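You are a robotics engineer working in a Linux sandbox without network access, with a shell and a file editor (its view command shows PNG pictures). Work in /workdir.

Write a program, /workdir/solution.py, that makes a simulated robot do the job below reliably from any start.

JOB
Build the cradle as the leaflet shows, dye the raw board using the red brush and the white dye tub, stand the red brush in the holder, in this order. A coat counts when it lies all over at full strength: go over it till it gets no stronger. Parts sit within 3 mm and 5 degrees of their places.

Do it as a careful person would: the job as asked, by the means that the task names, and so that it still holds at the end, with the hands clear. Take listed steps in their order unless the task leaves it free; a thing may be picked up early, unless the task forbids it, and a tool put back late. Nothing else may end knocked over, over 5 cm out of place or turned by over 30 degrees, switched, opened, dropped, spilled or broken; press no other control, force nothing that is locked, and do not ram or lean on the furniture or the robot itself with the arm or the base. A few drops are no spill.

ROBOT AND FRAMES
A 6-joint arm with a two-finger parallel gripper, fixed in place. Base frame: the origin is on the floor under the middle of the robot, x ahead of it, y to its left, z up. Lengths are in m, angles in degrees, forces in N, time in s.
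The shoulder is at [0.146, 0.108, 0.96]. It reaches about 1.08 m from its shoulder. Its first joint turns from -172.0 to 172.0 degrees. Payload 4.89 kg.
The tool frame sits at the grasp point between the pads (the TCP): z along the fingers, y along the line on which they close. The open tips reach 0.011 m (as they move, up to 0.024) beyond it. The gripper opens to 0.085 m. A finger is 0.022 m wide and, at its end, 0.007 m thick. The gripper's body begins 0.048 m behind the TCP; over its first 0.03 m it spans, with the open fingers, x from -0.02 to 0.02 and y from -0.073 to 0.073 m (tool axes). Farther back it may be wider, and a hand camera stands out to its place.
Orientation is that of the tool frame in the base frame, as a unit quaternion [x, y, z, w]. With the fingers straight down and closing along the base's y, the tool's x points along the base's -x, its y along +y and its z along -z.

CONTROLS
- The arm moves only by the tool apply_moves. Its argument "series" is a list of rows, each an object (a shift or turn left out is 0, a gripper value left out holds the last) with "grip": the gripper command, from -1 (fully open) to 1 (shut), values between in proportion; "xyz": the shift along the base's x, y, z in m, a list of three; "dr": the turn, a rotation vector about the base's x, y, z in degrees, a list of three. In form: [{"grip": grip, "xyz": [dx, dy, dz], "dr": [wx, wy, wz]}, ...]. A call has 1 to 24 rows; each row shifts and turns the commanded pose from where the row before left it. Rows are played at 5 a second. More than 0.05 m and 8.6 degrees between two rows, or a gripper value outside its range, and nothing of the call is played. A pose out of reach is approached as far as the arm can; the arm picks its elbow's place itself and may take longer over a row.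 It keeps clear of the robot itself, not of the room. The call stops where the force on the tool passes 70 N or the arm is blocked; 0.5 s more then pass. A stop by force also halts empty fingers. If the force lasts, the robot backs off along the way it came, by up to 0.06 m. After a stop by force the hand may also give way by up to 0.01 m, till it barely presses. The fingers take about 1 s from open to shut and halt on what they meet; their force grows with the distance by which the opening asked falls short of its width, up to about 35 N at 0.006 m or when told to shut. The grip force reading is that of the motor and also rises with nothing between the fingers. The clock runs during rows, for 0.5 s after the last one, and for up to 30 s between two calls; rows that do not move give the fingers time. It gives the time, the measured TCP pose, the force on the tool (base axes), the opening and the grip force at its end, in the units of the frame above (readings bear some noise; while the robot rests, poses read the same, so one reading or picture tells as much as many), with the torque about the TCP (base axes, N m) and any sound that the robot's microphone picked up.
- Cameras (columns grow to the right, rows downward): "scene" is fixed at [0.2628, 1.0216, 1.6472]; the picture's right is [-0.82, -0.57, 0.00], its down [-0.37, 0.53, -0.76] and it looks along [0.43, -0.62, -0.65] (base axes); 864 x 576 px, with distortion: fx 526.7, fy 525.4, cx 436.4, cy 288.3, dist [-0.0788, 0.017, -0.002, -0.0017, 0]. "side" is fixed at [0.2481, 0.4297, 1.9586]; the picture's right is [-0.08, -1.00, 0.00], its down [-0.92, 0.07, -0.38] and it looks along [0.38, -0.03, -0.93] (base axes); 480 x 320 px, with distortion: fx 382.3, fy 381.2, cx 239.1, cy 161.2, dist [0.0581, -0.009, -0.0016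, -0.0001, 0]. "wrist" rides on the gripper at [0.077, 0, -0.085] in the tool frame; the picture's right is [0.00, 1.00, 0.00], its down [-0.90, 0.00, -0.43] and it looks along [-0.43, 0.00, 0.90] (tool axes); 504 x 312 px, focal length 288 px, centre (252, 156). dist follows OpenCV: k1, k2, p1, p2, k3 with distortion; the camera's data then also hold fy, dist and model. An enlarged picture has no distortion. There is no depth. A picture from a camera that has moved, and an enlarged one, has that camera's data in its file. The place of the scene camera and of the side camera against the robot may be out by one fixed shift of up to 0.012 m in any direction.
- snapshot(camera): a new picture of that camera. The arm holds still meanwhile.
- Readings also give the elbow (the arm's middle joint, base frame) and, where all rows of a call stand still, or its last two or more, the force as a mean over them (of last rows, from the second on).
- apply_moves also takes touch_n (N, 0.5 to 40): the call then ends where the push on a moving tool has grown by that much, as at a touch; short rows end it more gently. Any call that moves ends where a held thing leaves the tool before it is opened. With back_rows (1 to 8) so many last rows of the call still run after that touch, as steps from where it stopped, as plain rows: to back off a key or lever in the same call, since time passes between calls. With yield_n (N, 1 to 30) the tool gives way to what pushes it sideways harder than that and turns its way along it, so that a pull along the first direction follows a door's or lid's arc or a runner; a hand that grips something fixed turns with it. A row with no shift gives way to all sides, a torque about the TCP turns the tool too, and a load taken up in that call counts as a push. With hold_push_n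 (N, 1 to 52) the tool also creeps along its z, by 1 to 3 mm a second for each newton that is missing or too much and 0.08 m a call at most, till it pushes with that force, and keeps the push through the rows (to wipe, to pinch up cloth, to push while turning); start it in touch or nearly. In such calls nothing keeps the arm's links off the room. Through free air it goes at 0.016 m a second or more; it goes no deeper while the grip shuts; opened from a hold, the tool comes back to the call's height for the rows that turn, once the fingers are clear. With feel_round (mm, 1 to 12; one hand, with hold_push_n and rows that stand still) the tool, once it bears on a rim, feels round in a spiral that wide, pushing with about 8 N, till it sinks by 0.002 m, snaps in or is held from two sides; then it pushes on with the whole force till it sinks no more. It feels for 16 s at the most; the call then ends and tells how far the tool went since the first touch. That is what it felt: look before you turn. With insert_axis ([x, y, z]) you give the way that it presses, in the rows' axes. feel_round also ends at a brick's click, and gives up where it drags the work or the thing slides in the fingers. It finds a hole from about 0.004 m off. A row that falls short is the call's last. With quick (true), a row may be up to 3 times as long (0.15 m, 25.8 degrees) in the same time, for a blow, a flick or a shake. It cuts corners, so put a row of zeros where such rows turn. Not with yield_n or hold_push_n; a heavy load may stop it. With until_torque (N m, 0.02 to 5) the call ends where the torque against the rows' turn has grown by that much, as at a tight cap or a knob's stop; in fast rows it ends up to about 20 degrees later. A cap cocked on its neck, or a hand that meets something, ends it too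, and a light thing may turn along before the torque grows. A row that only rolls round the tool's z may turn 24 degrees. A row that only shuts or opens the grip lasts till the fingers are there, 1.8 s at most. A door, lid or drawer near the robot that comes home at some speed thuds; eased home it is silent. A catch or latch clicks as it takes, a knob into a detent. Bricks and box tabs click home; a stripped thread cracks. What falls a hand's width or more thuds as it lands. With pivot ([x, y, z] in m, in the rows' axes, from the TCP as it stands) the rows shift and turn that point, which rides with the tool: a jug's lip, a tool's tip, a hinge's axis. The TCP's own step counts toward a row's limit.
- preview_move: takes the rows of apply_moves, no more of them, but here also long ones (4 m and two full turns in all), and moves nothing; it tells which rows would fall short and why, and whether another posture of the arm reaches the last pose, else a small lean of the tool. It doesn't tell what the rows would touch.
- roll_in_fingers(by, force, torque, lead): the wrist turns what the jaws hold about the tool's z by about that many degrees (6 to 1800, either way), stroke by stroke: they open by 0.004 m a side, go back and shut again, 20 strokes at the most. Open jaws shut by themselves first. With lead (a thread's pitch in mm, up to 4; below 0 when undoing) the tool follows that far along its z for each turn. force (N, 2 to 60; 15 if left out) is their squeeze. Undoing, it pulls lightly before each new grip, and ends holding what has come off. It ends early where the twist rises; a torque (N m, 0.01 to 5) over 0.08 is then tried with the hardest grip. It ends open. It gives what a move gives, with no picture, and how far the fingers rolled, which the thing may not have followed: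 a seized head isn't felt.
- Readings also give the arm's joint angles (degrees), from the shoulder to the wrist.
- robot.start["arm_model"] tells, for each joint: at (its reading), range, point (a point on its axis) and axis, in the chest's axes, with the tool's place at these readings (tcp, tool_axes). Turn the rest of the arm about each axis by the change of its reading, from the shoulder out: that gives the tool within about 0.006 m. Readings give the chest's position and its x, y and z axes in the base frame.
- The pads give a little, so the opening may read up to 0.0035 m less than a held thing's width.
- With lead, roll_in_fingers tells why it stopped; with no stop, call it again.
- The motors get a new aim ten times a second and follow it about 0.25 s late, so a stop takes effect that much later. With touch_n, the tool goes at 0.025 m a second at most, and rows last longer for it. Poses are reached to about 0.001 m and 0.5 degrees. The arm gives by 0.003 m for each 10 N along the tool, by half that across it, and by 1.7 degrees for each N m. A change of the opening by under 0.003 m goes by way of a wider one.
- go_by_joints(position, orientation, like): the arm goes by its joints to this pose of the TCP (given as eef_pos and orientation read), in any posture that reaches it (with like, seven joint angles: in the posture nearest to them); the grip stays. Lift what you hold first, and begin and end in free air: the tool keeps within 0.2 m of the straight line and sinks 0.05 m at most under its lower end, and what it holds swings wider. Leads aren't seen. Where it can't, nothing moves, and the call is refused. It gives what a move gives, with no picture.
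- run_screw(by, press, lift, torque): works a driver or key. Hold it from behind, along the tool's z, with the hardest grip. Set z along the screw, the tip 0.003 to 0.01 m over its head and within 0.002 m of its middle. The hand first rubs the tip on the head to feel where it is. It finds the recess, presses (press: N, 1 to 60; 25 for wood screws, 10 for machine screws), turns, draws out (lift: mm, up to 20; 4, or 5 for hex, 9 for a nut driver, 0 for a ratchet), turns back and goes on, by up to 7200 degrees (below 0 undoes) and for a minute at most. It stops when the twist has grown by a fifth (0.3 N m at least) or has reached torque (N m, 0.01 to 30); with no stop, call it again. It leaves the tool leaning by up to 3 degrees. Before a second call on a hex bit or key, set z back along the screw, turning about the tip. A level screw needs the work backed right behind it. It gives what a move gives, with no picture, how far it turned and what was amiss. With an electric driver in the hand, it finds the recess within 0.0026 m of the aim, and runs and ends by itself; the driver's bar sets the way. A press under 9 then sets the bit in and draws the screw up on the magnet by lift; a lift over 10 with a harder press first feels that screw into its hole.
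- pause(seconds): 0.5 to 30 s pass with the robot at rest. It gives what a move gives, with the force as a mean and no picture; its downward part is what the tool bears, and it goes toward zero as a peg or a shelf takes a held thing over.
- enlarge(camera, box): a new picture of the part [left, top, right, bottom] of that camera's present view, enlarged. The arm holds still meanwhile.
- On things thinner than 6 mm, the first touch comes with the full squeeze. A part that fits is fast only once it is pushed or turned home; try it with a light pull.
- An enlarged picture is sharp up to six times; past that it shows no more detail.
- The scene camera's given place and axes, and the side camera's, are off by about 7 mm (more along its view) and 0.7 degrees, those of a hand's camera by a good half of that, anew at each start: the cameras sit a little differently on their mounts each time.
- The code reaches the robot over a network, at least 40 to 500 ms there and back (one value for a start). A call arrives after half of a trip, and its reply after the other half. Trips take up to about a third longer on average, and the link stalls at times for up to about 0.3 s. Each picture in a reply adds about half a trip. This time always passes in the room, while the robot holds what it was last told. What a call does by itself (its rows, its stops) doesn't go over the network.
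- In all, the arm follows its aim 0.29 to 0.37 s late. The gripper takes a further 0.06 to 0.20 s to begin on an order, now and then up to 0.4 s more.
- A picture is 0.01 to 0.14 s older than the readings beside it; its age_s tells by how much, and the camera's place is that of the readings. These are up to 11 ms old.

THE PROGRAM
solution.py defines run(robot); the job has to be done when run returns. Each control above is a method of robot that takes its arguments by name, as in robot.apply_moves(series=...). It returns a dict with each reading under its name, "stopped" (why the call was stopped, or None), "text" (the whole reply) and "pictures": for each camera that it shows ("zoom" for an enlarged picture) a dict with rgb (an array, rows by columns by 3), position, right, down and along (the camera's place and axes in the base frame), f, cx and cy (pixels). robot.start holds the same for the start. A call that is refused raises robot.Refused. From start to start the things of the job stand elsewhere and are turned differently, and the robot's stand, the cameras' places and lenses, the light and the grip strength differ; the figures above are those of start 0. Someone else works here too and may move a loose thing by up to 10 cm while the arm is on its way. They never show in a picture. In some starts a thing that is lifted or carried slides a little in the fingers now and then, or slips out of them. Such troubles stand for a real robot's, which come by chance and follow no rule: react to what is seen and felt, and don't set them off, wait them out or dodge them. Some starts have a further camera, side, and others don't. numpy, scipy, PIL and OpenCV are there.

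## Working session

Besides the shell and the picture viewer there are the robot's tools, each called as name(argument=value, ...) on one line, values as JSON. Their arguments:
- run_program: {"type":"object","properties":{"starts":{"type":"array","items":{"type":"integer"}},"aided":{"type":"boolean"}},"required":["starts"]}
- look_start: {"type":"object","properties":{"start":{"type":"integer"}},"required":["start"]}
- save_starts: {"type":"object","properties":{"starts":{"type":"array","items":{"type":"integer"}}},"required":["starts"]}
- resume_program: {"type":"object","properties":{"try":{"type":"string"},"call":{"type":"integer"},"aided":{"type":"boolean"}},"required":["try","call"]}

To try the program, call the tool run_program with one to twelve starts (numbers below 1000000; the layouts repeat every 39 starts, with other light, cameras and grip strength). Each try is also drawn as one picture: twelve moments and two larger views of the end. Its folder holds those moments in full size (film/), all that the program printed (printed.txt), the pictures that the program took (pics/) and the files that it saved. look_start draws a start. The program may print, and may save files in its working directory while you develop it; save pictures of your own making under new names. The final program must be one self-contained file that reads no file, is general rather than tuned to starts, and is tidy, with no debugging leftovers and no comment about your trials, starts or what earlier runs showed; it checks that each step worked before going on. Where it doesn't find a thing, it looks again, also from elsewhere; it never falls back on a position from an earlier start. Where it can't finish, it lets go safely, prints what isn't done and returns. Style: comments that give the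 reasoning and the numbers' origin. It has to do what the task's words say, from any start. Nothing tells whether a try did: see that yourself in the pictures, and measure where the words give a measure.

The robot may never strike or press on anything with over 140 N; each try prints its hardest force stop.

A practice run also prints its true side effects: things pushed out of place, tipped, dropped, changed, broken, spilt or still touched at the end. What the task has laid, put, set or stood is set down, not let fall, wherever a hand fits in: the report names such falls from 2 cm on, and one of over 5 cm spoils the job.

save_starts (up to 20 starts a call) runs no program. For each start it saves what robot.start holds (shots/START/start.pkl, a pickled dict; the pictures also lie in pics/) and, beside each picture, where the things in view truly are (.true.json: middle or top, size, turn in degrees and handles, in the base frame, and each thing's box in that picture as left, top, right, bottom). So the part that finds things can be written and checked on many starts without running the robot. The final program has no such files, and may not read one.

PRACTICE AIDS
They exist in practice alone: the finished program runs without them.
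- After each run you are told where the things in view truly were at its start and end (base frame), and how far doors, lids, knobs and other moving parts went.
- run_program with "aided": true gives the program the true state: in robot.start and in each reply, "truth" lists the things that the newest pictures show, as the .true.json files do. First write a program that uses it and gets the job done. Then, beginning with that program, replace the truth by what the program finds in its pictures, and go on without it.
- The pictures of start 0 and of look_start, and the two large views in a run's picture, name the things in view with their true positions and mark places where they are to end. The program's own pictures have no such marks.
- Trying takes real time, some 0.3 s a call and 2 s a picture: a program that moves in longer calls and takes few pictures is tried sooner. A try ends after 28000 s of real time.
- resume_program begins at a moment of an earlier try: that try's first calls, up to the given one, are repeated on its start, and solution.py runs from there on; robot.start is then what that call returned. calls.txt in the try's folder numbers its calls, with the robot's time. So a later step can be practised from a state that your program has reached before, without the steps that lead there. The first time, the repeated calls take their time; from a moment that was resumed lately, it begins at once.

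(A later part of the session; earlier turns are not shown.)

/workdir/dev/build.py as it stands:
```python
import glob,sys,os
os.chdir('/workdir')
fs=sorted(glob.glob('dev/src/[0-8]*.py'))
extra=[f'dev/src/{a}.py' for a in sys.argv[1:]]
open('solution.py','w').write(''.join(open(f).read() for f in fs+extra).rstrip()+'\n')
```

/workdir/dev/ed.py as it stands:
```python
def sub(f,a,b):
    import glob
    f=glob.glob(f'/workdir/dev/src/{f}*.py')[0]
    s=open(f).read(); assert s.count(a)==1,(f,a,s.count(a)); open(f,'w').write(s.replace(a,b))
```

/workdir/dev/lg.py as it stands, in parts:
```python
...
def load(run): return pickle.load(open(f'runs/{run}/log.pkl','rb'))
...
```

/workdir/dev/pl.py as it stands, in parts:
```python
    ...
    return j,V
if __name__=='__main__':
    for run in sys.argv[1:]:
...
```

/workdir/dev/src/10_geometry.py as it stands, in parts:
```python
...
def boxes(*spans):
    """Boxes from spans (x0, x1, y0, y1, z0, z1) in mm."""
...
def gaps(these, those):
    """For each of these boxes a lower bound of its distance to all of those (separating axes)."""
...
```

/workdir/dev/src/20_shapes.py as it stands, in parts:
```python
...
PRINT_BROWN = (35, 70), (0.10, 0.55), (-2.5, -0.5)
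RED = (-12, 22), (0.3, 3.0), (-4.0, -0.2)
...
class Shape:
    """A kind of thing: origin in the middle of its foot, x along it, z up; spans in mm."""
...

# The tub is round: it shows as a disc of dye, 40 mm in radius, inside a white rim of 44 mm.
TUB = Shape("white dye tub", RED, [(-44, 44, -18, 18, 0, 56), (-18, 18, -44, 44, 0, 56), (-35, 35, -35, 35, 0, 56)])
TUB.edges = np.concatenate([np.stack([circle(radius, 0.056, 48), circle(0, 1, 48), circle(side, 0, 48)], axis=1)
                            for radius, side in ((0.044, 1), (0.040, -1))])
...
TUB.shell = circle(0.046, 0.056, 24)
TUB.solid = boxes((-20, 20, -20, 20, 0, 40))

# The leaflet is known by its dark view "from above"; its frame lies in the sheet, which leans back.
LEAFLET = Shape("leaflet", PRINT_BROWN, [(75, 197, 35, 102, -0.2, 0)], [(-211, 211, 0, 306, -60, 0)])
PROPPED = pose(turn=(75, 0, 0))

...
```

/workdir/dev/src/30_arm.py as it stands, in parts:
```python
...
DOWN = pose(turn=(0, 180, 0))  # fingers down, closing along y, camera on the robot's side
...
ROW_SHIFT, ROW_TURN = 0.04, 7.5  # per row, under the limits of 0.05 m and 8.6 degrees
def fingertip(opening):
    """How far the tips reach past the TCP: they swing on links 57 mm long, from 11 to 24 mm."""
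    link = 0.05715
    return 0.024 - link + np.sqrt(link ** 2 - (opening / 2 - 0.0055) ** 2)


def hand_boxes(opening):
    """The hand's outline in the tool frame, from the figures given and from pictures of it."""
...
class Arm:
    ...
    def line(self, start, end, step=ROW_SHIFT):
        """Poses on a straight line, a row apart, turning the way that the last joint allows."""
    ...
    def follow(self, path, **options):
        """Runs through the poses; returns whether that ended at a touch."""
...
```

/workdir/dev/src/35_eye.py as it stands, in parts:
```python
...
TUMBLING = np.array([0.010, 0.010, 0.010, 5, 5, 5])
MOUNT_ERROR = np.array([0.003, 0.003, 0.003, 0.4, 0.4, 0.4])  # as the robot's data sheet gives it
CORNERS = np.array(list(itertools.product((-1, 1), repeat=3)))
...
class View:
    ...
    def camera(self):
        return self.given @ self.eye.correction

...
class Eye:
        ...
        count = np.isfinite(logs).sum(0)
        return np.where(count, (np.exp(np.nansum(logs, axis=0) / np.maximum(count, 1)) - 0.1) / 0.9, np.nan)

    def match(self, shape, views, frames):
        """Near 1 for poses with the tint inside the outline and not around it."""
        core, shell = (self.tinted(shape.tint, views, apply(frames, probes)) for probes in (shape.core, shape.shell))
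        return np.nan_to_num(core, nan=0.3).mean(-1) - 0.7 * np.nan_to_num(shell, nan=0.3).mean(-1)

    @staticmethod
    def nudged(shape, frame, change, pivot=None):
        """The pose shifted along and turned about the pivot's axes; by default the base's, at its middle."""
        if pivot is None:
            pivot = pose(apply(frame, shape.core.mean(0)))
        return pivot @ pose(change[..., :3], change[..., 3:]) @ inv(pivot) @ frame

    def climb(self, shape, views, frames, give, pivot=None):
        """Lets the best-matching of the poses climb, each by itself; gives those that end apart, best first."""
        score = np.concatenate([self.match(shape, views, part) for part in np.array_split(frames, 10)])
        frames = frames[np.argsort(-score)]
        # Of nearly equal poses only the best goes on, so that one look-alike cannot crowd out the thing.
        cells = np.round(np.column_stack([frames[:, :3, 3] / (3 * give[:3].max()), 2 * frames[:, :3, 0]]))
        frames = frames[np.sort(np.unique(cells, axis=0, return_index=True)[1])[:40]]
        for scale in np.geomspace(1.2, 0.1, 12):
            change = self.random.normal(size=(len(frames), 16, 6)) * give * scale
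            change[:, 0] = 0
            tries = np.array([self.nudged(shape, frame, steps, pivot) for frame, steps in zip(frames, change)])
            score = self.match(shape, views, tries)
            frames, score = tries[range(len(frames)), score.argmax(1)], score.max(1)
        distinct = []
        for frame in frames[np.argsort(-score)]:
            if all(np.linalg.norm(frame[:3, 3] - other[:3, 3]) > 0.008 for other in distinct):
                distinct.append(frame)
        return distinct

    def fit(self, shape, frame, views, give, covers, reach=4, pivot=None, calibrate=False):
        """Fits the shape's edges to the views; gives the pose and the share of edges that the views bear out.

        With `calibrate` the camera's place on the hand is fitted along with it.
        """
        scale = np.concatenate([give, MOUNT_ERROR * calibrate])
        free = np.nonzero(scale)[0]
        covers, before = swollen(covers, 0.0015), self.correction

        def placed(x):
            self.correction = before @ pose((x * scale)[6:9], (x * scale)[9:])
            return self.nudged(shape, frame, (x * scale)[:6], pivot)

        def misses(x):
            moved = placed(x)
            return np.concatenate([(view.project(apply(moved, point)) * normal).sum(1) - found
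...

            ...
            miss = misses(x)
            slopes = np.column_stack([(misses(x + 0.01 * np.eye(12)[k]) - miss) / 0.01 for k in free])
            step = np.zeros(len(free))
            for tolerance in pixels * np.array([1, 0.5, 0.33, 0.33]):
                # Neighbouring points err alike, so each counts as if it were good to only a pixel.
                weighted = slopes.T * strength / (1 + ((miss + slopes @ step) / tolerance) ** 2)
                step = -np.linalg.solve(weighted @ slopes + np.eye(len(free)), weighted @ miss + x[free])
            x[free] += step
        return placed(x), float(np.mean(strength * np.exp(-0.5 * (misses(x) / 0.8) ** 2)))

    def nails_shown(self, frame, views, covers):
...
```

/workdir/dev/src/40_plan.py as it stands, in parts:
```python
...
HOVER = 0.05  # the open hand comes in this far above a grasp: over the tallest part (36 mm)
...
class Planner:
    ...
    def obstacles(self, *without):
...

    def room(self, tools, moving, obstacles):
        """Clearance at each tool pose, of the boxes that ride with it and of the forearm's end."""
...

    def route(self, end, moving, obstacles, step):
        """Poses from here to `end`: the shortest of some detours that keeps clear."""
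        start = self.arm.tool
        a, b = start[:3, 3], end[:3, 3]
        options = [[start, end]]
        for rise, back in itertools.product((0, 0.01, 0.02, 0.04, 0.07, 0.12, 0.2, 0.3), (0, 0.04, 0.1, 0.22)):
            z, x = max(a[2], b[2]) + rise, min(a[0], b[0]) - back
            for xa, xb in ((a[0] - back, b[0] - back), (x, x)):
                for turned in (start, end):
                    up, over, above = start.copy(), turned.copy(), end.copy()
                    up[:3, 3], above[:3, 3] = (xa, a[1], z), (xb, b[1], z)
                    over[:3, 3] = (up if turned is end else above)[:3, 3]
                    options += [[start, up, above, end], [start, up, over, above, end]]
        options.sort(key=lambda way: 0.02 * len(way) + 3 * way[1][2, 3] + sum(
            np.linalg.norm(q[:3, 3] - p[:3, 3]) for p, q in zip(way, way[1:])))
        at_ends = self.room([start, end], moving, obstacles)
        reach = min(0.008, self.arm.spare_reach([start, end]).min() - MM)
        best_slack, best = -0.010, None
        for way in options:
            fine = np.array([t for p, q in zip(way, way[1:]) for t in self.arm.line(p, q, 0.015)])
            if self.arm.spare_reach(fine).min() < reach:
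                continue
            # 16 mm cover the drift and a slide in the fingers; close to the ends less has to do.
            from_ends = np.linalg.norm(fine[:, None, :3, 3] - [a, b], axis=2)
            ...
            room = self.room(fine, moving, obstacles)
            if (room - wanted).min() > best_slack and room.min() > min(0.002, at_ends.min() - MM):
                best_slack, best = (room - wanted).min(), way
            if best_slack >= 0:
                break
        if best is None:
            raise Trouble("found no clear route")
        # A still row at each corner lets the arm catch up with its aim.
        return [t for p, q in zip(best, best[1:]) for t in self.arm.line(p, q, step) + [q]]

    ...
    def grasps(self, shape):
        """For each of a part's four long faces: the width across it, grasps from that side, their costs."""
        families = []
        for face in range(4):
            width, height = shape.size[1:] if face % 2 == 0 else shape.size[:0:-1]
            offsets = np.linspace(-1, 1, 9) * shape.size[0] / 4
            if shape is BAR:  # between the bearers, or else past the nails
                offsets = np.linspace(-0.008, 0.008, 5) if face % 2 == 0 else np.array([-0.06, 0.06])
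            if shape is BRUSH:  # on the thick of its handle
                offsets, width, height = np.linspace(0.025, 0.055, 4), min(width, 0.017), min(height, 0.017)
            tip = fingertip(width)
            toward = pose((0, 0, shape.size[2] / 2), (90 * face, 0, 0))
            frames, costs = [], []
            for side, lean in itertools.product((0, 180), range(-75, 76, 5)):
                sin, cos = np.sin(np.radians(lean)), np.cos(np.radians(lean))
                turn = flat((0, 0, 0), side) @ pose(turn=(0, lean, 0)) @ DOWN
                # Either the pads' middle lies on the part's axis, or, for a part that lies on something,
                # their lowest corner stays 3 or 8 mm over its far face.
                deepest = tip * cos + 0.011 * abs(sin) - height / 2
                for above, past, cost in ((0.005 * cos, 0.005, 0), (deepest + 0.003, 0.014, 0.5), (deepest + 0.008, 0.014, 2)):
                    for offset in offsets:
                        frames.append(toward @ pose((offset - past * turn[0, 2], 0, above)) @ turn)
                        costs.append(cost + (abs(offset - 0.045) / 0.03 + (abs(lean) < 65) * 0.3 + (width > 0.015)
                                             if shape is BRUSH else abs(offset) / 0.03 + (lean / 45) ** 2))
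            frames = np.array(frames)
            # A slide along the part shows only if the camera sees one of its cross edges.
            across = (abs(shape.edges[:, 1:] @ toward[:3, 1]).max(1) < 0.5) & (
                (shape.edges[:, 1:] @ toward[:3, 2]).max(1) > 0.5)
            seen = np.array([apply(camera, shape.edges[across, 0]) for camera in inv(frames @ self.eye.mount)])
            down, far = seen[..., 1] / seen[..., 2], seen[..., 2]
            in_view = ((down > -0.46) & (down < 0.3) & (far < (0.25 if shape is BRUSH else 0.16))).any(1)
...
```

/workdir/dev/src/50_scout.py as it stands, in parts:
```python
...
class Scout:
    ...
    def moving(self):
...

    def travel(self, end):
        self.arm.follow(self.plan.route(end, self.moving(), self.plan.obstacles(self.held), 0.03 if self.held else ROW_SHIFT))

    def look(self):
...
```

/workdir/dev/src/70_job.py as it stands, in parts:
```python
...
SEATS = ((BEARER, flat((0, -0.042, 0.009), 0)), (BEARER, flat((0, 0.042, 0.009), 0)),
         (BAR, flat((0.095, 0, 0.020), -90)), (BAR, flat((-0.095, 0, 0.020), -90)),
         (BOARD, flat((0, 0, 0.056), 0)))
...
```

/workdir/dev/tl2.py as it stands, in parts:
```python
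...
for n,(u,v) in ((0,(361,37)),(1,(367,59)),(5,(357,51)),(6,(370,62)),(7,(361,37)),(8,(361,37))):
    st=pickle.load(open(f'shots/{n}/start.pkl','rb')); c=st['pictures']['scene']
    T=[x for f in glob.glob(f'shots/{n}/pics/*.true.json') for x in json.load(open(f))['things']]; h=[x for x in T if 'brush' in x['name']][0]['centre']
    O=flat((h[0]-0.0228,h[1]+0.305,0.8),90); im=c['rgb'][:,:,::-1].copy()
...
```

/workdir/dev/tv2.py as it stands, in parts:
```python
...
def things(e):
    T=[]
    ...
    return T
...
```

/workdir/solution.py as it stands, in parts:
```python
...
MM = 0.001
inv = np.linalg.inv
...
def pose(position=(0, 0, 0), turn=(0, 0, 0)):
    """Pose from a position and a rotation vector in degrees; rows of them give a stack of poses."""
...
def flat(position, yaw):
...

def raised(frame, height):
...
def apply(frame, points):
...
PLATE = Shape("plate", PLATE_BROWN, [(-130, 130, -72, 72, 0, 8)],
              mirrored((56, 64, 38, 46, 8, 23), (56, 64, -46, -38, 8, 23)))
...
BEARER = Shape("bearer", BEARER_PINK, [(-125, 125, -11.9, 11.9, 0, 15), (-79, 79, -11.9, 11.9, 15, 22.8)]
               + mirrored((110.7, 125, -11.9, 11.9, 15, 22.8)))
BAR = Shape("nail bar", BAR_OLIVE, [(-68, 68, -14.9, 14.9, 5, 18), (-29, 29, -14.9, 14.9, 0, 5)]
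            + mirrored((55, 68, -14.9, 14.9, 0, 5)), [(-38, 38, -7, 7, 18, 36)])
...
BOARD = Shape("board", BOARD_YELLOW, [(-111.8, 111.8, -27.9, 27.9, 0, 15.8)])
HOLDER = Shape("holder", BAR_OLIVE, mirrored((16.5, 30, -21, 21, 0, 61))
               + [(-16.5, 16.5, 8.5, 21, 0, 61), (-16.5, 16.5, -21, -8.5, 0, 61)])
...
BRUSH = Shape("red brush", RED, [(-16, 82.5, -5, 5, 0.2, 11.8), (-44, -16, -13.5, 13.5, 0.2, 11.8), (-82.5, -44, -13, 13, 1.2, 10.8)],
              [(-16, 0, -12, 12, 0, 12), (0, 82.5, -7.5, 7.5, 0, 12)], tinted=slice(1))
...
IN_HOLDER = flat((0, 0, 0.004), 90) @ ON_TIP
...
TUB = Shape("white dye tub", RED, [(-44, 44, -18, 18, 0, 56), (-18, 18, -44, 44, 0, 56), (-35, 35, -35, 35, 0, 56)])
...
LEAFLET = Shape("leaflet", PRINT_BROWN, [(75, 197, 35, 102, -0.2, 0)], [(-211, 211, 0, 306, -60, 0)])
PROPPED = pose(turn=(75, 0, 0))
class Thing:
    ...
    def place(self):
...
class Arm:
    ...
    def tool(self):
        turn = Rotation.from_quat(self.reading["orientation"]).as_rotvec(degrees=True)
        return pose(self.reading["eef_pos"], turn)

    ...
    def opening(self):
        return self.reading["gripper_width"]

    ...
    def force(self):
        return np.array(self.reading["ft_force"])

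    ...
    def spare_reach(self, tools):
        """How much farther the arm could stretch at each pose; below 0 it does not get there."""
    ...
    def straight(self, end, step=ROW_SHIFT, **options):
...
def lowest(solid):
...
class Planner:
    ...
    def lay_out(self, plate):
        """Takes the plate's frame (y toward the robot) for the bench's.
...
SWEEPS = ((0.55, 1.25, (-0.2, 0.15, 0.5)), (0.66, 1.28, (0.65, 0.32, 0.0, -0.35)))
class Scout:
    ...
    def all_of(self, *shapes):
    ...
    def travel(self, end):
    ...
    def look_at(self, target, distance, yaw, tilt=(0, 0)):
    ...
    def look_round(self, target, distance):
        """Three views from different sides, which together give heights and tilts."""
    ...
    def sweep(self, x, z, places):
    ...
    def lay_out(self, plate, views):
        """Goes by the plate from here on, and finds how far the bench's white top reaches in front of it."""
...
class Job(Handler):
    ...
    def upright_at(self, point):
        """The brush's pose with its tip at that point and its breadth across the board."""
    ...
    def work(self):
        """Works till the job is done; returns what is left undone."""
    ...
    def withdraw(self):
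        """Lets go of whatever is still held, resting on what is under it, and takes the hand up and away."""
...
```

View /workdir/dev/s.png

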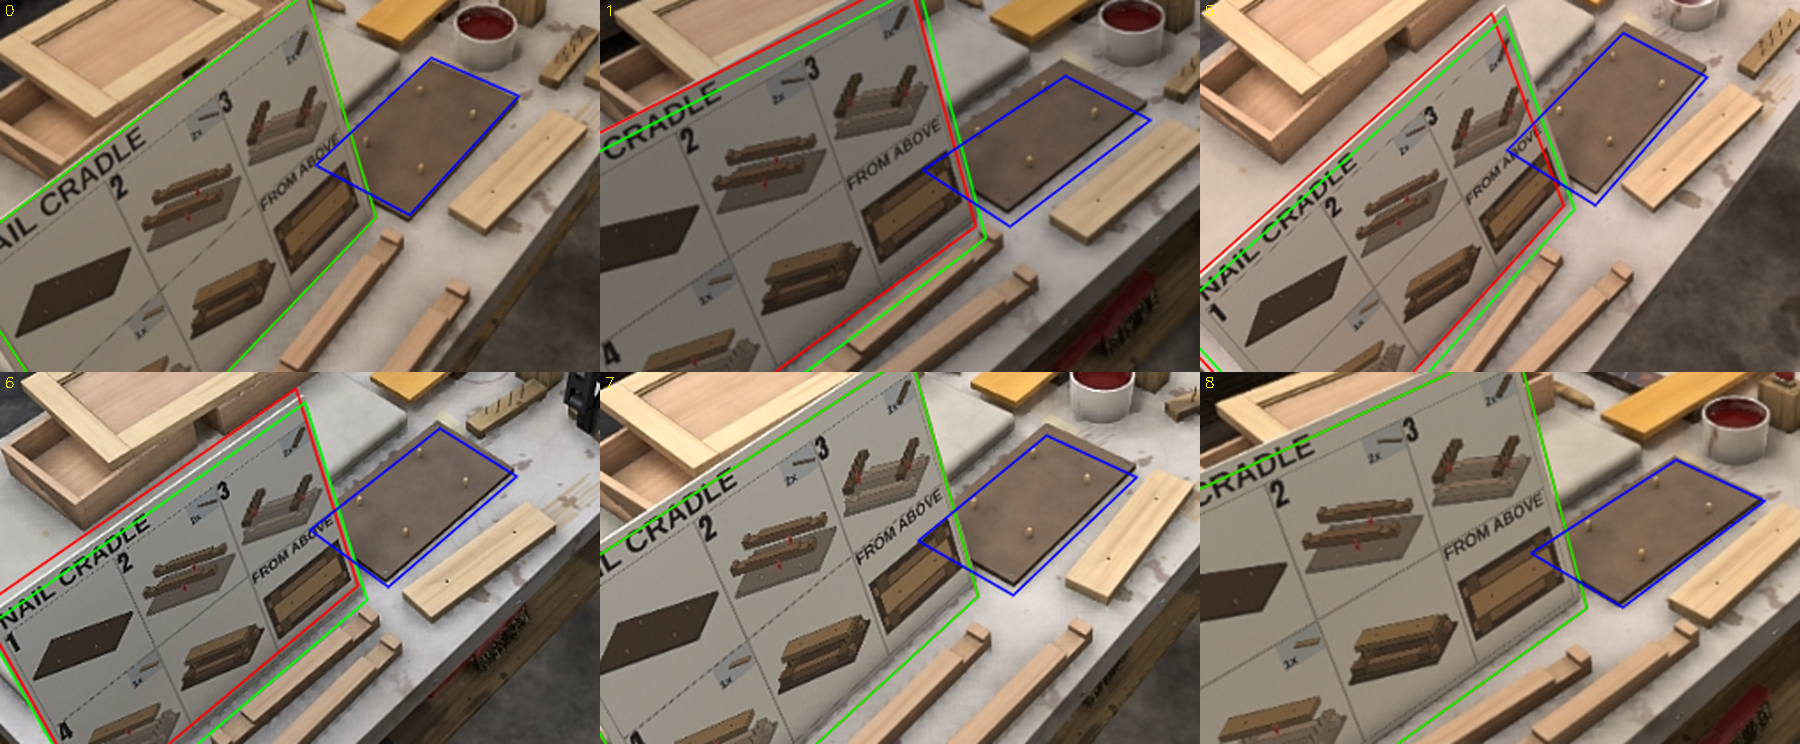

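```bash
cd /workdir && cat > dev/mk.py <<'E'
# kinematic mock: the planner and the job's logic on true layouts, with perfect seeing
import sys,pickle,json,glob,time,traceback; sys.path[:0]=['.','dev']
import solution as S
from solution import *
class Rob:
    class Refused(Exception): pass
    def __init__(s,n):
        s.start=pickle.load(open(f'shots/{n}/start.pkl','rb')); s.r={k:s.start[k] for k in('eef_pos','orientation','gripper_width','ft_force')}; s.r['stopped']=None; s.r['clock']=0; s.calls=0; s.w=0; s.j=None; s.minroom=1; s.edge=1; s.high=0; s.overtub=0
    def apply_moves(s,series,**k):
        assert 1<=len(series)<=24; p=np.array(s.r['eef_pos']); R=Rotation.from_quat(s.r['orientation']); s.r=dict(s.r); s.calls+=1; j=s.j
        for row in series:
            assert np.linalg.norm(row.get('xyz',0))<=0.05 and np.linalg.norm(row.get('dr',0))<=8.6
            p=p+row.get('xyz',0); R=Rotation.from_rotvec(row.get('dr',[0,0,0]),degrees=True)*R
            if 'grip' in row: s.r['gripper_width']=max((1-row['grip'])*0.0425,s.w if row['grip']==1 else 0)
            T=pose(p,R.as_rotvec(degrees=True)); assert j.arm.spare_reach(T)[0]>-0.002,'reach'
            if j.held:
                c=(T@inv(j.grasp)@j.held.shape.middle)[:3,3]; s.edge=min(s.edge,j.plan.front-apply(inv(j.plan.origin),c)[1])
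                if j.held.shape is not BRUSH:
                    s.high=max(s.high,lowest(T@inv(j.grasp)@j.held.shape.hull)-0.8); s.overtub+=np.linalg.norm(row.get('xyz',0))*(np.linalg.norm(c[:2]-j.all_of(TUB)[0].place[:2])<0.06)
        s.r['eef_pos']=p; s.r['orientation']=R.as_quat(); s.r['clock']+=len(series)*0.2+0.8; return s.r
    def pause(s,seconds): return s.r
def truth(n):
    T={}
    for f in glob.glob(f'shots/{n}/pics/*.true.json'):
        for x in json.load(open(f))['things']:
            if 'centre' in x: T[x['name'],tuple(x['centre'])]=x
    return list(T.values())
def desc(g,F):
    T=F@g.frame; return f"c{g.cost:.1f} r{g.roll} t{np.degrees(np.arccos(-T[2,2])):.0f}"
class Mock(Job):
    def __init__(s,n,leaf=(361,37),say=False):
        r=Rob(n); super().__init__(r); r.j=s; s.r=r; s.n=n; s.leaf=leaf; s.out=[]; s.say=say
    def survey(s):
        T=truth(s.n); h=[x for x in T if 'brush' in x['name']][0]['centre']; O=flat((h[0]-0.0228,h[1]+0.305,0.8),90)
        s.things+=[Thing(PLATE,O),Thing(LEAFLET,O@flat((s.leaf[0]*MM,s.leaf[1]*MM,0),180)@PROPPED),Thing(HOLDER,flat((h[0],h[1],0.8),0)),Thing(BRUSH,flat((h[0],h[1],0.8),0)@IN_HOLDER)]
        for x in T:
            for k,sh,dy in (('bearer',BEARER,0),('bar',BAR,90),('board',BOARD,0),('tub',TUB,0)):
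                if x['name'].endswith(k): s.things.append(Thing(sh,flat((*x['centre'][:2],0.8),x['yaw']+dy)))
        s.plan.lay_out(O); s.plan.front=0.205; s.sweep(*SWEEPS[0])
        for yaw,tilt in ((90,(25,0)),(90,(0,0)),(0,(0,-20)),(-90,(0,0)),(-90,(-25,0))): s.look_at(O[:3,3],0.32,yaw,tilt)
    def look(s):
        if s.held: s.held.frame=s.arm.tool@inv(s.grasp)
    def locate(s,*a,**k): pass
    def orient(s,shape,frame,*a): return frame,0
    def measure_hold(s): s.look()
    def find_again(s,t): s.look_round(t.place,0.32); t.unsure=False
    def take(s,p,g):
        s.r.w=g.width; s.out.append(p.shape.name[-5:]+' '+desc(g,p.frame)); super().take(p,g)
    def press_home(s,goal,force):
        if force==3: goal=raised(goal,0.01)
        s.arm.straight(goal@s.grasp); return 0
    def paint(s,board,lane):
        tool=lambda x,h:s.upright_at(apply(board.frame,(x,lane,BOARD.size[2]+h)))@s.grasp
        s.travel(tool(0,0.02))
    def measure_coat(s,board):
        s.look_at(apply(board.frame,(0,0,0.016))-0.14*s.plan.origin[:3,0],0.32,0); return np.full(16,0.5)
    def recover(s):
        s.bad=getattr(s,'bad',0)+1
        if s.bad>2: raise RuntimeError('stuck')
        super().recover()
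def go(j):
    t=time.time()
    try: res=j.work(); j.withdraw()
    except Exception as e: res=repr(e)+(traceback.format_exc() if not isinstance(e,(RuntimeError,Trouble)) else '')
    r=j.r; print(j.n,j.leaf,res or 'ok','|'.join(j.out),f"edge {r.edge*1000:.0f} high {r.high*1000:.0f} tub {r.overtub*1000:.0f} t{r.r['clock']:.0f} cpu {time.time()-t:.0f}",flush=True)
if __name__=='__main__':
    leaf=eval(sys.argv[1])
    for n in (map(int,sys.argv[2:]) if sys.argv[2:] else range(25)): go(Mock(n,leaf))
E
export OMP_NUM_THREADS=1; (timeout 500 python3 dev/mk.py 361,37 0 1 2 3 4 5 6 7 8 9 10 11 > dev/o1.txt 2>&1 &); timeout 500 python3 dev/mk.py 361,37 12 13 14 15 16 17 18 19 20 21 22 23 24 > dev/o2.txt 2>&1; cat dev/o1.txt dev/o2.txt
```

```text
0 (361, 37) ok earer c0.6 r0 t15|earer c1.5 r0 t15|l bar c4.5 r0 t50|l bar c0.5 r0 t0|board c1.7 r0 t25|brush c0.1 r0 t25 edge -77 high 82 tub 0 t392 cpu 19
1 (361, 37) ok earer c0.6 r0 t15|earer c0.6 r0 t15|l bar c3.1 r0 t50|l bar c1.0 r0 t25|board c1.7 r0 t25|brush c0.1 r0 t25 edge -49 high 78 tub 0 t403 cpu 21
2 (361, 37) ok earer c0.6 r0 t15|earer c1.7 r0 t0|l bar c3.2 r0 t45|l bar c0.5 r0 t0|board c1.7 r0 t25|brush c0.1 r0 t25 edge -43 high 82 tub 60 t389 cpu 17
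3 (361, 37) ok earer c0.6 r0 t15|earer c0.6 r0 t15|l bar c3.1 r0 t50|l bar c0.5 r0 t0|board c2.1 r0 t5|brush c0.1 r0 t25 edge -58 high 82 tub 252 t377 cpu 19
4 (361, 37) ok earer c0.9 r0 t20|earer c4.2 r5 t0|l bar c3.1 r0 t50|l bar c0.5 r0 t0|board c1.9 r0 t5|brush c0.1 r0 t25 edge 40 high 88 tub 0 t374 cpu 15
5 (361, 37) ok earer c0.6 r0 t15|earer c0.6 r0 t15|l bar c3.3 r0 t40|l bar c0.5 r0 t0|board c1.7 r0 t25|brush c0.1 r0 t25 edge -52 high 82 tub 0 t374 cpu 17
/workdir/dev/mk.py:29: RuntimeWarning: invalid value encountered in arccos
  T=F@g.frame; return f"c{g.cost:.1f} r{g.roll} t{np.degrees(np.arccos(-T[2,2])):.0f}"
6 (361, 37) ok earer c0.6 r0 t15|earer c0.6 r0 t15|l bar c3.6 r0 t0|l bar c3.1 r0 t50|l bar c0.5 r0 tnan|board c1.7 r0 t25|brush c0.1 r0 t25 edge -49 high 78 tub 0 t437 cpu 23
7 (361, 37) ok earer c0.9 r0 t20|earer c0.6 r0 t10|l bar c3.5 r0 t40|l bar c0.5 r0 t0|board c1.7 r0 t25|brush c0.1 r0 t25 edge -66 high 112 tub 0 t394 cpu 21
8 (361, 37) ok earer c0.6 r0 t15|earer c0.6 r0 t15|l bar c3.1 r0 t50|l bar c0.5 r0 t0|board c1.7 r0 t25|brush c0.1 r0 t25 edge -32 high 82 tub 0 t393 cpu 21
9 (361, 37) ok earer c1.9 r0 t15|earer c0.6 r0 t15|l bar c3.1 r0 t50|l bar c0.5 r0 t0|board c1.7 r0 t25|brush c0.1 r0 t25 edge 6 high 88 tub 0 t386 cpu 18
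10 (361, 37) ok earer c0.5 r0 t10|earer c0.5 r0 t10|l bar c3.1 r0 t50|l bar c0.5 r0 t0|board c2.4 r0 t5|brush c0.1 r0 t25 edge -58 high 78 tub 0 t379 cpu 19
11 (361, 37) ok earer c0.6 r0 t15|earer c5.4 r5 t10|l bar c3.1 r0 t50|l bar c0.5 r0 t0|board c1.7 r0 t25|brush c0.1 r0 t25 edge -34 high 78 tub 0 t385 cpu 17
12 (361, 37) ok earer c1.0 r0 t20|earer c1.1 r0 t5|l bar c3.2 r0 t45|l bar c0.7 r0 t20|board c1.9 r0 t0|brush c0.1 r0 t25 edge -46 high 112 tub 174 t383 cpu 21
13 (361, 37) ok earer c1.0 r0 t10|earer c0.5 r0 t10|l bar c3.1 r0 t50|l bar c0.6 r0 t0|board c1.7 r0 t25|brush c0.1 r0 t25 edge -57 high 78 tub 0 t391 cpu 21
14 (361, 37) ok earer c0.6 r0 t15|earer c0.6 r0 t15|l bar c3.1 r0 t50|l bar c0.5 r0 t0|board c1.9 r0 t30|brush c0.1 r0 t25 edge 9 high 78 tub 0 t376 cpu 16
15 (361, 37) ok earer c0.8 r0 t15|earer c0.6 r0 t15|l bar c3.1 r0 t50|l bar c6.9 r5 t15|board c1.7 r0 t25|brush c0.1 r0 t25 edge -52 high 78 tub 0 t395 cpu 20
16 (361, 37) ok earer c0.6 r0 t15|earer c0.6 r0 t15|l bar c3.1 r0 t50|l bar c0.5 r0 t0|board c1.7 r0 t25|brush c0.1 r0 t25 edge -59 high 78 tub 0 t380 cpu 17
17 (361, 37) ok earer c0.5 r0 t10|earer c3.9 r5 t15|l bar c3.1 r0 t50|l bar c0.5 r0 t0|board c1.7 r0 t25|brush c0.1 r0 t25 edge -30 high 78 tub 0 t379 cpu 18
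18 (361, 37) ok earer c2.8 r0 t10|earer c0.5 r0 t10|l bar c3.1 r0 t50|l bar c0.5 r0 t0|board c1.9 r0 t5|brush c0.1 r0 t25 edge -12 high 82 tub 29 t369 cpu 19
19 (361, 37) ok earer c1.4 r0 t30|earer c0.5 r0 t10|l bar c3.1 r0 t50|l bar c0.5 r0 t0|board c1.7 r0 t25|brush c0.1 r0 t25 edge -38 high 78 tub 0 t372 cpu 17
20 (361, 37) ok earer c0.6 r0 t15|earer c2.7 r0 t15|l bar c3.1 r0 t50|l bar c0.5 r0 t0|board c1.7 r0 t25|brush c0.1 r0 t25 edge -53 high 78 tub 0 t391 cpu 19
21 (361, 37) ok earer c3.2 r0 t15|earer c0.6 r0 t15|l bar c3.1 r0 t50|l bar c0.5 r0 t0|board c2.7 r0 t25|brush c0.1 r0 t25 edge 11 high 78 tub 0 t400 cpu 19
22 (361, 37) ok earer c0.6 r0 t15|earer c0.6 r0 t15|l bar c3.1 r0 t50|l bar c0.5 r0 t0|board c1.7 r0 t25|brush c0.1 r0 t25 edge -50 high 78 tub 0 t395 cpu 19
23 (361, 37) ok earer c2.4 r0 t35|earer c1.5 r0 t20|l bar c3.1 r0 t50|l bar c0.5 r0 t0|board c1.7 r0 t25|brush c0.1 r0 t25 edge -51 high 82 tub 0 t366 cpu 16
24 (361, 37) ok earer c0.5 r0 t10|earer c2.7 r0 t20|l bar c3.1 r0 t50|l bar c0.5 r0 t0|board c1.7 r0 t25|brush c0.1 r0 t25 edge -49 high 78 tub 0 t400 cpu 19
```

```bash
cd /workdir && cat > dev/tg.py <<'E'
import sys; sys.path[:0]=['.','dev']
from mk import *
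for n in (5,):
  for leaf in ((361,37),(357,51),(367,59),(352,45),(355,62),(345,37),(350,70)):
    j=Mock(n,leaf); j.survey(); P=j.plan
    for b,(s,seat) in zip(j.all_of(BEARER),SEATS): b.frame=P.origin@seat
    bar=j.all_of(BAR)[0]; goal=P.origin@SEATS[2][1]; res=[]
    tip=fingertip(0.03); hand=hand_boxes(0.04); ob=P.obstacles(bar); lf=j.all_of(LEAFLET)[0].hull
    for off in np.r_[-70:-55:3,-12:13:4]*MM:
        best=[]
        for side,lean,extra in itertools.product((0,180),range(-75,76,5),(0.003,0.008)):
            sin,cos=np.sin(np.radians(lean)),np.cos(np.radians(lean)); turn=flat((0,0,0),side)@pose(turn=(0,lean,0))@DOWN
            G=pose((off-0.014*turn[0,2],0,tip*cos+0.011*abs(sin)+extra))@turn
            if gaps(G@hand,BAR.hull).min()<0.003: continue
            T=goal@G
            if j.arm.spare_reach(T)[0]<0.003: continue
            r=min(P.room(T,hand,ob)[0],P.room(raised(T,HOVER),hand,ob)[0]); best.append((round(r*1000,1),side,lean,extra*1000,round(P.room(T,hand,lf)[0]*1000,1)))
        res.append((round(off*1000),)+max(best))
    print(leaf); print('  ',*[f"{r[0]}:{r[1]}(s{r[2]} l{r[3]} e{r[4]:.0f} lf{r[5]})" for r in res])
E
python3 dev/tg.py
```

```text
(361, 37)
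   -70:11.1(s0 l-55 e8 lf31.4) -67:8.7(s0 l-50 e8 lf27.9) -64:6.4(s0 l-45 e8 lf24.5) -61:4.3(s0 l-40 e8 lf21.1) -58:2.5(s0 l-35 e8 lf21.0) -12:9.2(s0 l-45 e8 lf9.3) -8:8.0(s0 l-50 e8 lf8.0) -4:5.5(s0 l-50 e8 lf5.5) 0:4.2(s0 l-50 e8 lf4.2) 4:2.8(s0 l-50 e8 lf2.8) 8:1.5(s0 l-50 e8 lf1.5) 12:0.5(s0 l-55 e8 lf1.0)
(357, 51)
   -70:11.1(s0 l-55 e8 lf17.9) -67:8.7(s0 l-50 e8 lf17.0) -64:6.4(s0 l-45 e8 lf17.0) -61:4.3(s0 l-40 e8 lf17.0) -58:2.5(s0 l-35 e8 lf17.0) -12:0.5(s0 l-55 e8 lf0.7) -8:-0.7(s0 l-55 e8 lf-0.7) -4:-2.1(s0 l-55 e8 lf-2.1) 0:-3.4(s0 l-55 e8 lf-3.4) 4:-4.7(s0 l-55 e8 lf-4.7) 8:-6.0(s0 l-55 e8 lf-6.0) 12:-7.3(s0 l-55 e8 lf-7.3)
(367, 59)
   -70:11.1(s0 l-55 e8 lf27.0) -67:8.7(s0 l-50 e8 lf27.0) -64:6.4(s0 l-45 e8 lf27.0) -61:4.3(s0 l-40 e8 lf27.0) -58:2.5(s0 l-35 e8 lf23.6) -12:6.4(s0 l-50 e8 lf6.4) -8:5.0(s0 l-50 e8 lf5.0) -4:3.7(s0 l-50 e8 lf3.7) 0:2.3(s0 l-50 e8 lf2.3) 4:0.9(s0 l-50 e8 lf0.9) 8:0.5(s0 l-55 e8 lf0.7) 12:-0.6(s0 l-55 e8 lf-0.6)
(352, 45)
   -70:11.1(s0 l-55 e8 lf23.7) -67:8.7(s0 l-50 e8 lf20.2) -64:6.4(s0 l-45 e8 lf16.8) -61:4.3(s0 l-40 e8 lf13.4) -58:2.5(s0 l-35 e8 lf12.0) -12:4.0(s0 l-50 e8 lf4.0) -8:0.5(s0 l-55 e8 lf2.6) -4:-1.3(s0 l-55 e8 lf-1.3) 0:-5.1(s0 l-55 e8 lf-5.1) 4:-7.4(s0 l-55 e8 lf-7.4) 8:-8.7(s0 l-55 e8 lf-8.7) 12:-10.1(s0 l-55 e8 lf-10.1)
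(355, 62)
   -70:11.1(s0 l-55 e8 lf15.0) -67:8.7(s0 l-50 e8 lf15.0) -64:6.4(s0 l-45 e8 lf15.0) -61:4.3(s0 l-40 e8 lf15.0) -58:2.5(s0 l-35 e8 lf15.0) -12:-4.9(s0 l-55 e8 lf-4.9) -8:-6.3(s0 l-55 e8 lf-6.3) -4:-7.6(s0 l-55 e8 lf-7.6) 0:-8.9(s0 l-55 e8 lf-8.9) 4:-10.2(s0 l-55 e8 lf-10.2) 8:-11.4(s0 l-60 e8 lf-10.6) 12:-11.9(s0 l-60 e8 lf-11.9)
(345, 37)
   -70:11.1(s0 l-55 e8 lf31.4) -67:8.7(s0 l-50 e8 lf27.9) -64:6.4(s0 l-45 e8 lf24.5) -61:4.3(s0 l-40 e8 lf21.1) -58:2.5(s0 l-35 e8 lf17.8) -12:5.0(s0 l-45 e8 lf5.0) -8:5.0(s0 l-50 e8 lf5.0) -4:1.8(s0 l-50 e8 lf1.8) 0:0.5(s0 l-55 e8 lf0.5) 4:-3.0(s0 l-55 e8 lf-3.0) 8:-5.1(s0 l-55 e8 lf-5.1) 12:-9.0(s0 l-55 e8 lf-9.0)
(350, 70)
   -70:10.0(s0 l-40 e8 lf10.0) -67:8.7(s0 l-50 e8 lf10.0) -64:6.4(s0 l-45 e8 lf10.0) -61:4.3(s0 l-40 e8 lf10.0) -58:2.5(s0 l-35 e8 lf10.0) -12:-11.4(s0 l-60 e8 lf-11.4) -8:-12.7(s0 l-60 e8 lf-12.7) -4:-14.0(s0 l-60 e8 lf-14.0) 0:-15.3(s0 l-60 e8 lf-15.3) 4:-16.6(s0 l-60 e8 lf-16.6) 8:-17.9(s0 l-60 e8 lf-17.9) 12:-17.7(s0 l15 e3 lf-4.8)
```

```bash
cd /workdir && python3 - <<'E'
import sys; sys.path.insert(0,'dev')
from ed import sub
# ---- shapes
sub('20','''# The tub is round: it shows as a disc of dye, 40 mm in radius, inside a white rim of 44 mm.
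TUB = Shape("white dye tub", RED, [(-44, 44, -18, 18, 0, 56), (-18, 18, -44, 44, 0, 56), (-35, 35, -35, 35, 0, 56)])
''','''# The tub is round: it shows as a disc of dye, 40 mm in radius and 38 mm high, inside a white rim of 44 mm.
TUB = Shape("white dye tub", RED, [(-28, 28, -28, 28, 0, 38)])
TUB.hull = np.concatenate([TUB.solid, flat((0, 0, 0), np.arange(0, 360, 45)) @ boxes((40, 44, -18, 18, 0, 56))])
''')
sub('20','''TUB.solid = boxes((-20, 20, -20, 20, 0, 40))
''','')
sub('20','''# The leaflet is known by its dark view "from above"; its frame lies in the sheet, which leans back.
LEAFLET = Shape("leaflet", PRINT_BROWN, [(75, 197, 35, 102, -0.2, 0)], [(-211, 211, 0, 306, -60, 0)])
''','''# The leaflet is known by its dark view "from above"; its frame lies in the sheet, which leans back on a stand.
LEAFLET = Shape("leaflet", PRINT_BROWN, [(75, 197, 35, 102, -0.2, 0), (-211, 211, 0, 306, -1, -0.5)],
                [(-211, 211, 0, 306, -60, 0)], tinted=slice(1))
''')
# ---- eye
sub('35','''MOUNT_ERROR = np.array([0.003, 0.003, 0.003, 0.4, 0.4, 0.4])''','''MOUNT_ERROR = np.array([0.003, 0.003, 0.006, 0.4, 0.4, 0.4])''')
sub('35','''        return placed(x), float(np.mean(strength * np.exp(-0.5 * (misses(x) / 0.8) ** 2)))
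''','''        # An edge is borne out if it lies within about 0.8 pixels or, close up, within 0.5 mm.
        slack = np.concatenate([
            np.maximum(0.8, 0.0005 * view.focal / np.linalg.norm(apply(frame, edge[0]) - view.camera[:3, 3], axis=1))
            for view, edge in zip(views, edges)])
        return placed(x), float(np.mean(strength * np.exp(-0.5 * (misses(x) / slack) ** 2)))

    def track(self, shape, frame, views, give, covers, reach, pivot=None):
        """A fit that also tries poses farther off than the edges lead, unless it is plainly right."""
        fits = [self.fit(shape, frame, views, give, covers, reach, pivot)]
        if fits[0][1] < 0.7:
            starts = self.nudged(shape, frame, 2 * give * self.random.normal(size=(3000, 6)), pivot)
            for start in self.climb(shape, views, starts, give, pivot)[:4]:
                moved, borne = self.fit(shape, start, views, give, covers, reach, pivot)
                fits.append((moved, borne - 0.1))  # it has to be clearly better to count
        return max(fits, key=lambda fit: fit[1])
''')
# ---- plan
s=open('dev/src/40_plan.py').read()
a=s.index('    def route('); b=s.index('        at_ends = self.room')
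s=s[:a]+'''    @staticmethod
    def detours(start, end):
        """Ways between two poses: straight, or higher up and nearer to the robot, turning early, late or evenly."""
        a, b = start[:3, 3], end[:3, 3]
        yield [start, end]
        for rise, back in itertools.product((0, 0.01, 0.02, 0.035, 0.05, 0.08, 0.12, 0.2, 0.3), (0, 0.02, 0.04, 0.07, 0.11, 0.22)):
            z, x = max(a[2], b[2]) + rise, min(a[0], b[0]) - back
            for xa, xb in ((a[0] - back, b[0] - back), (x, x)):
                up, above, early, late = start.copy(), end.copy(), end.copy(), start.copy()
                up[:3, 3] = early[:3, 3] = xa, a[1], z
                above[:3, 3] = late[:3, 3] = xb, b[1], z
                yield from ([start, up, above, end], [start, early, above, end], [start, up, late, end],
                            [start, up, early, above, end], [start, up, late, above, end])

    def drawback(self, way, load):
        """What speaks against a way. A load may slip, so it is kept low, back from the bench's edge and off the tub."""
        path = apply(np.array(way), np.zeros(3) if load is None else load)
        legs = np.linalg.norm(np.diff(path, axis=0), axis=1)
        cost = legs.sum() + 0.02 * len(way) + 3 * path[1:, 2].max()
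        if load is None:
            return cost
        outward = apply(inv(self.origin), path)[:, 1]
        tub = next(thing for thing in self.things if thing.shape is TUB)
        over_tub = np.linalg.norm(np.linspace(path[:-1], path[1:], 20)[..., :2] - tub.place[:2], axis=2) < 0.065
        return cost + 50 * (outward.max() - max(self.front - 0.06, outward[0], outward[-1])).clip(0) + 4 * over_tub.mean(0) @ legs

    def route(self, end, moving, obstacles, load=None):
        """Poses from here to `end` along the best way that keeps clear; `load` is a held thing's middle in the tool frame."""
        start = self.arm.tool
        a, b = start[:3, 3], end[:3, 3]
        options = sorted(self.detours(start, end), key=lambda way: self.drawback(way, load))
'''+s[b:]
s=s.replace('''self.arm.line(p, q, step) + [q]]''','''self.arm.line(p, q, ROW_SHIFT if load is None else 0.03) + [q]]''')
open('dev/src/40_plan.py','w').write(s)
sub('40','''                offsets = np.linspace(-0.008, 0.008, 5) if face % 2 == 0 else np.array([-0.06, 0.06])
''','''                offsets = np.array([-64, -12, -8, -4, 0, 4, 8, 12, 64] if face % 2 == 0 else [-60, 60]) * MM
''')
sub('40','''if shape is BAR:  # between the bearers, or else past the nails''','''if shape is BAR:  # between the bearers or outside them; from the side, past the nails''')
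sub('40','''(abs(lean) < 65) * 0.3 + (width > 0.015)''','''(75 - abs(lean)) / 50 + (width > 0.015)''')
sub('50','''        self.arm.follow(self.plan.route(end, self.moving(), self.plan.obstacles(self.held), 0.03 if self.held else ROW_SHIFT))
''','''        load = (inv(self.grasp) @ self.held.shape.middle)[:3, 3] if self.held else None
        self.arm.follow(self.plan.route(end, self.moving(), self.plan.obstacles(self.held), load))
''')
E
sed -i 's/def measure_coat(s,board):/def measure_coat(s,board):\n        return np.full(16,0.5)/' dev/mk.py; sed -i 's/        self.locate(tub, \[self.look_at(tub.place + (0, -0.07, 0.056), 0.3, 0)\])\n//' dev/src/70_job.py; python3 - <<'E'
import sys; sys.path.insert(0,'/workdir/dev')
from ed import sub
sub('70','''        self.locate(tub, [self.look_at(tub.place + (0, -0.07, 0.056), 0.3, 0)])
''','')
E
python3 dev/build.py; cat > dev/mm.sh <<'E'
#!/bin/bash
cd /workdir; export OMP_NUM_THREADS=1
timeout 560 python3 -W ignore dev/mk.py $1 0 1 2 3 4 5 6 7 8 9 10 11 > dev/o1.txt 2>&1 &
timeout 560 python3 -W ignore dev/mk.py $1 12 13 14 15 16 17 18 19 20 21 22 23 24 > dev/o2.txt 2>&1; wait; cat dev/o1.txt dev/o2.txt | sed 's/earer //g; s/l bar //g; s/board //; s/brush //; s/ r0//g'
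E
chmod +x dev/mm.sh; dev/mm.sh 357,51
```

```text
0 (357, 51) ok c0.6 t15|c5.8 r5 t10|c5.9 t40|c0.5 t0|c1.7 t25|c0.8 t30 edge 23 high 128 tub 0 t373 cpu 26
1 (357, 51) ok c0.6 t15|c3.0 t15|c5.9 t40|c1.0 t25|c1.7 t25|c0.8 t30 edge 51 high 128 tub 0 t379 cpu 28
2 (357, 51) ok c0.6 t15|c5.3 r5 t5|c5.9 t40|c0.5 t0|c1.7 t25|c0.8 t30 edge 55 high 113 tub 0 t381 cpu 24
3 (357, 51) ok c0.6 t15|c4.2 r-5 t5|c5.9 t40|c0.5 t0|c2.1 t5|c0.8 t30 edge 42 high 122 tub 0 t364 cpu 25
Setback: found no way to take the bearer
Setback: found no way to take the bearer
Setback: found no way to take the bearer
4 (357, 51) RuntimeError('stuck') c0.9 t20 edge 61 high 51 tub 0 t96 cpu 12
5 (357, 51) ok c0.6 t15|c2.8 t10|c5.9 t40|c0.5 t0|c1.7 t25|c0.8 t30 edge 48 high 81 tub 0 t360 cpu 25
6 (357, 51) ok c0.6 t15|c2.5 t15|c6.9 t15|c0.6 t15|c1.7 t25|c0.8 t30 edge -57 high 81 tub 0 t374 cpu 48
7 (357, 51) ok c0.9 t20|c4.2 r5 t0|c6.4 t0|c5.9 t40|c0.5 t0|c1.7 t25|c0.8 t30 edge 34 high 128 tub 0 t406 cpu 65
8 (357, 51) ok c0.7 t15|c2.4 t20|c5.9 t40|c0.5 t0|c1.7 t25|c0.8 t30 edge 46 high 128 tub 0 t368 cpu 27
9 (357, 51) ok c2.1 t15|c3.3 t5|c5.9 t40|c0.5 t0|c1.7 t25|c0.8 t30 edge 46 high 231 tub 0 t378 cpu 27
10 (357, 51) ok c0.5 t10|c1.5 t15|c5.9 t40|c0.5 t0|c2.4 t5|c0.8 t30 edge 42 high 78 tub 0 t368 cpu 23
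Setback: found no way to take the bearer
Setback: found no way to take the bearer
11 (357, 51) AssertionError('reach')Traceback (most recent call last):
  File "/workdir/solution.py", line 1379, in work
    if self.step():
       ~~~~~~~~~^^
  File "/workdir/solution.py", line 1360, in step
    self.build(*seat)
    ~~~~~~~~~~^^^^^^^
  File "/workdir/solution.py", line 1241, in build
    self.bring(in_the_way[:1] or [part for part in loose if part.shape is shape], goals)
    ~~~~~~~~~~^^^^^^^^^^^^^^^^^^^^^^^^^^^^^^^^^^^^^^^^^^^^^^^^^^^^^^^^^^^^^^^^^^^^^^^^^^
  File "/workdir/solution.py", line 1180, in bring
    raise Trouble(f"found no way to take the {part.shape.name}")
solution.Trouble: found no way to take the bearer

During handling of the above exception, another exception occurred:

Traceback (most recent call last):
  File "/workdir/dev/mk.py", line 64, in go
    try: res=j.work(); j.withdraw()
             ~~~~~~^^
  File "/workdir/solution.py", line 1386, in work
    self.recover()
    ~~~~~~~~~~~~^^
  File "/workdir/dev/mk.py", line 61, in recover
    super().recover()
    ~~~~~~~~~~~~~~~^^
  File "/workdir/solution.py", line 1343, in recover
    arm.straight(raised(arm.tool, 0.08), touch_n=15)
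    ~~~~~~~~~~~~^^^^^^^^^^^^^^^^^^^^^^^^^^^^^^^^^^^^
  File "/workdir/solution.py", line 340, in straight
    return self.follow(self.line(self.tool, end, step), **options)
           ~~~~~~~~~~~^^^^^^^^^^^^^^^^^^^^^^^^^^^^^^^^^^^^^^^^^^^^
  File "/workdir/solution.py", line 335, in follow
    if self.play(rows + [{}, {}], **options):  # the still rows let it come to rest
       ~~~~~~~~~^^^^^^^^^^^^^^^^^^^^^^^^^^^^
  File "/workdir/solution.py", line 316, in play
    self.reading = self.robot.apply_moves(series=rows, **options)
                   ~~~~~~~~~~~~~~~~~~~~~~^^^^^^^^^^^^^^^^^^^^^^^^
  File "/workdir/dev/mk.py", line 15, in apply_moves
    T=pose(p,R.as_rotvec(degrees=True)); assert j.arm.spare_reach(T)[0]>-0.002,'reach'
                                                ^^^^^^^^^^^^^^^^^^^^^^^^^^^^^^
AssertionError: reach
 c0.6 t15 edge 56 high 51 tub 0 t85 cpu 9
12 (357, 51) ok c1.0 t20|c4.8 r5 t0|c6.2 t30|c0.7 t20|c1.9 t0|c0.8 t30 edge 47 high 111 tub 115 t357 cpu 23
13 (357, 51) ok c1.0 t10|c0.5 t10|c6.3 t25|c0.6 t0|c1.7 t25|c0.8 t30 edge 43 high 78 tub 0 t371 cpu 24
14 (357, 51) ok c0.6 t15|c3.3 t15|c5.9 t40|c0.5 t0|c1.9 t30|c0.8 t30 edge 50 high 78 tub 0 t364 cpu 23
15 (357, 51) ok c0.8 t15|c3.0 t15|c5.9 t40|c6.9 r5 t15|c1.7 t25|c0.8 t30 edge 38 high 162 tub 0 t394 cpu 31
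16 (357, 51) ok c0.6 t15|c2.1 t25|c5.9 t40|c0.5 t0|c1.7 t25|c0.8 t30 edge 41 high 92 tub 0 t366 cpu 23
Setback: found no way to take the bearer
Setback: found no way to take the bearer
17 (357, 51) AssertionError('reach')Traceback (most recent call last):
  File "/workdir/solution.py", line 1379, in work
    if self.step():
       ~~~~~~~~~^^
  File "/workdir/solution.py", line 1360, in step
    self.build(*seat)
    ~~~~~~~~~~^^^^^^^
  File "/workdir/solution.py", line 1241, in build
    self.bring(in_the_way[:1] or [part for part in loose if part.shape is shape], goals)
    ~~~~~~~~~~^^^^^^^^^^^^^^^^^^^^^^^^^^^^^^^^^^^^^^^^^^^^^^^^^^^^^^^^^^^^^^^^^^^^^^^^^^
  File "/workdir/solution.py", line 1180, in bring
    raise Trouble(f"found no way to take the {part.shape.name}")
solution.Trouble: found no way to take the bearer

During handling of the above exception, another exception occurred:

Traceback (most recent call last):
  File "/workdir/dev/mk.py", line 64, in go
    try: res=j.work(); j.withdraw()
             ~~~~~~^^
  File "/workdir/solution.py", line 1386, in work
    self.recover()
    ~~~~~~~~~~~~^^
  File "/workdir/dev/mk.py", line 61, in recover
    super().recover()
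    ~~~~~~~~~~~~~~~^^
  File "/workdir/solution.py", line 1343, in recover
    arm.straight(raised(arm.tool, 0.08), touch_n=15)
    ~~~~~~~~~~~~^^^^^^^^^^^^^^^^^^^^^^^^^^^^^^^^^^^^
  File "/workdir/solution.py", line 340, in straight
    return self.follow(self.line(self.tool, end, step), **options)
           ~~~~~~~~~~~^^^^^^^^^^^^^^^^^^^^^^^^^^^^^^^^^^^^^^^^^^^^
  File "/workdir/solution.py", line 335, in follow
    if self.play(rows + [{}, {}], **options):  # the still rows let it come to rest
       ~~~~~~~~~^^^^^^^^^^^^^^^^^^^^^^^^^^^^
  File "/workdir/solution.py", line 316, in play
    self.reading = self.robot.apply_moves(series=rows, **options)
                   ~~~~~~~~~~~~~~~~~~~~~~^^^^^^^^^^^^^^^^^^^^^^^^
  File "/workdir/dev/mk.py", line 15, in apply_moves
    T=pose(p,R.as_rotvec(degrees=True)); assert j.arm.spare_reach(T)[0]>-0.002,'reach'
                                                ^^^^^^^^^^^^^^^^^^^^^^^^^^^^^^
AssertionError: reach
 c0.5 t10 edge 46 high 51 tub 0 t81 cpu 10
18 (357, 51) ok c2.8 t10|c0.5 t10|c5.9 t40|c0.5 t0|c1.9 t5|c0.8 t30 edge 41 high 92 tub 0 t361 cpu 26
19 (357, 51) ok c1.4 t30|c3.8 r5 t15|c5.9 t40|c0.5 t0|c1.7 t25|c0.8 t30 edge 49 high 128 tub 0 t359 cpu 25
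20 (357, 51) ok c0.6 t15|c6.9 r5 t10|c5.9 t40|c0.5 t0|c1.7 t25|c0.8 t30 edge 43 high 128 tub 0 t373 cpu 24
21 (357, 51) ok c3.2 t15|c4.2 r5 t0|c5.9 t40|c0.5 t0|c2.7 t25|c0.8 t30 edge 63 high 231 tub 0 t370 cpu 27
22 (357, 51) ok c0.6 t15|c2.1 t15|c5.9 t40|c0.5 t0|c1.7 t25|c0.8 t30 edge 50 high 128 tub 0 t392 cpu 26
23 (357, 51) ok c2.4 t35|c5.6 r-5 t15|c5.9 t40|c0.5 t0|c1.7 t25|c0.8 t30 edge 53 high 128 tub 0 t352 cpu 19
24 (357, 51) ok c0.5 t10|c6.7 r5 t15|c5.9 t40|c0.5 t0|c1.7 t25|c0.8 t30 edge 51 high 128 tub 0 t380 cpu 25
```

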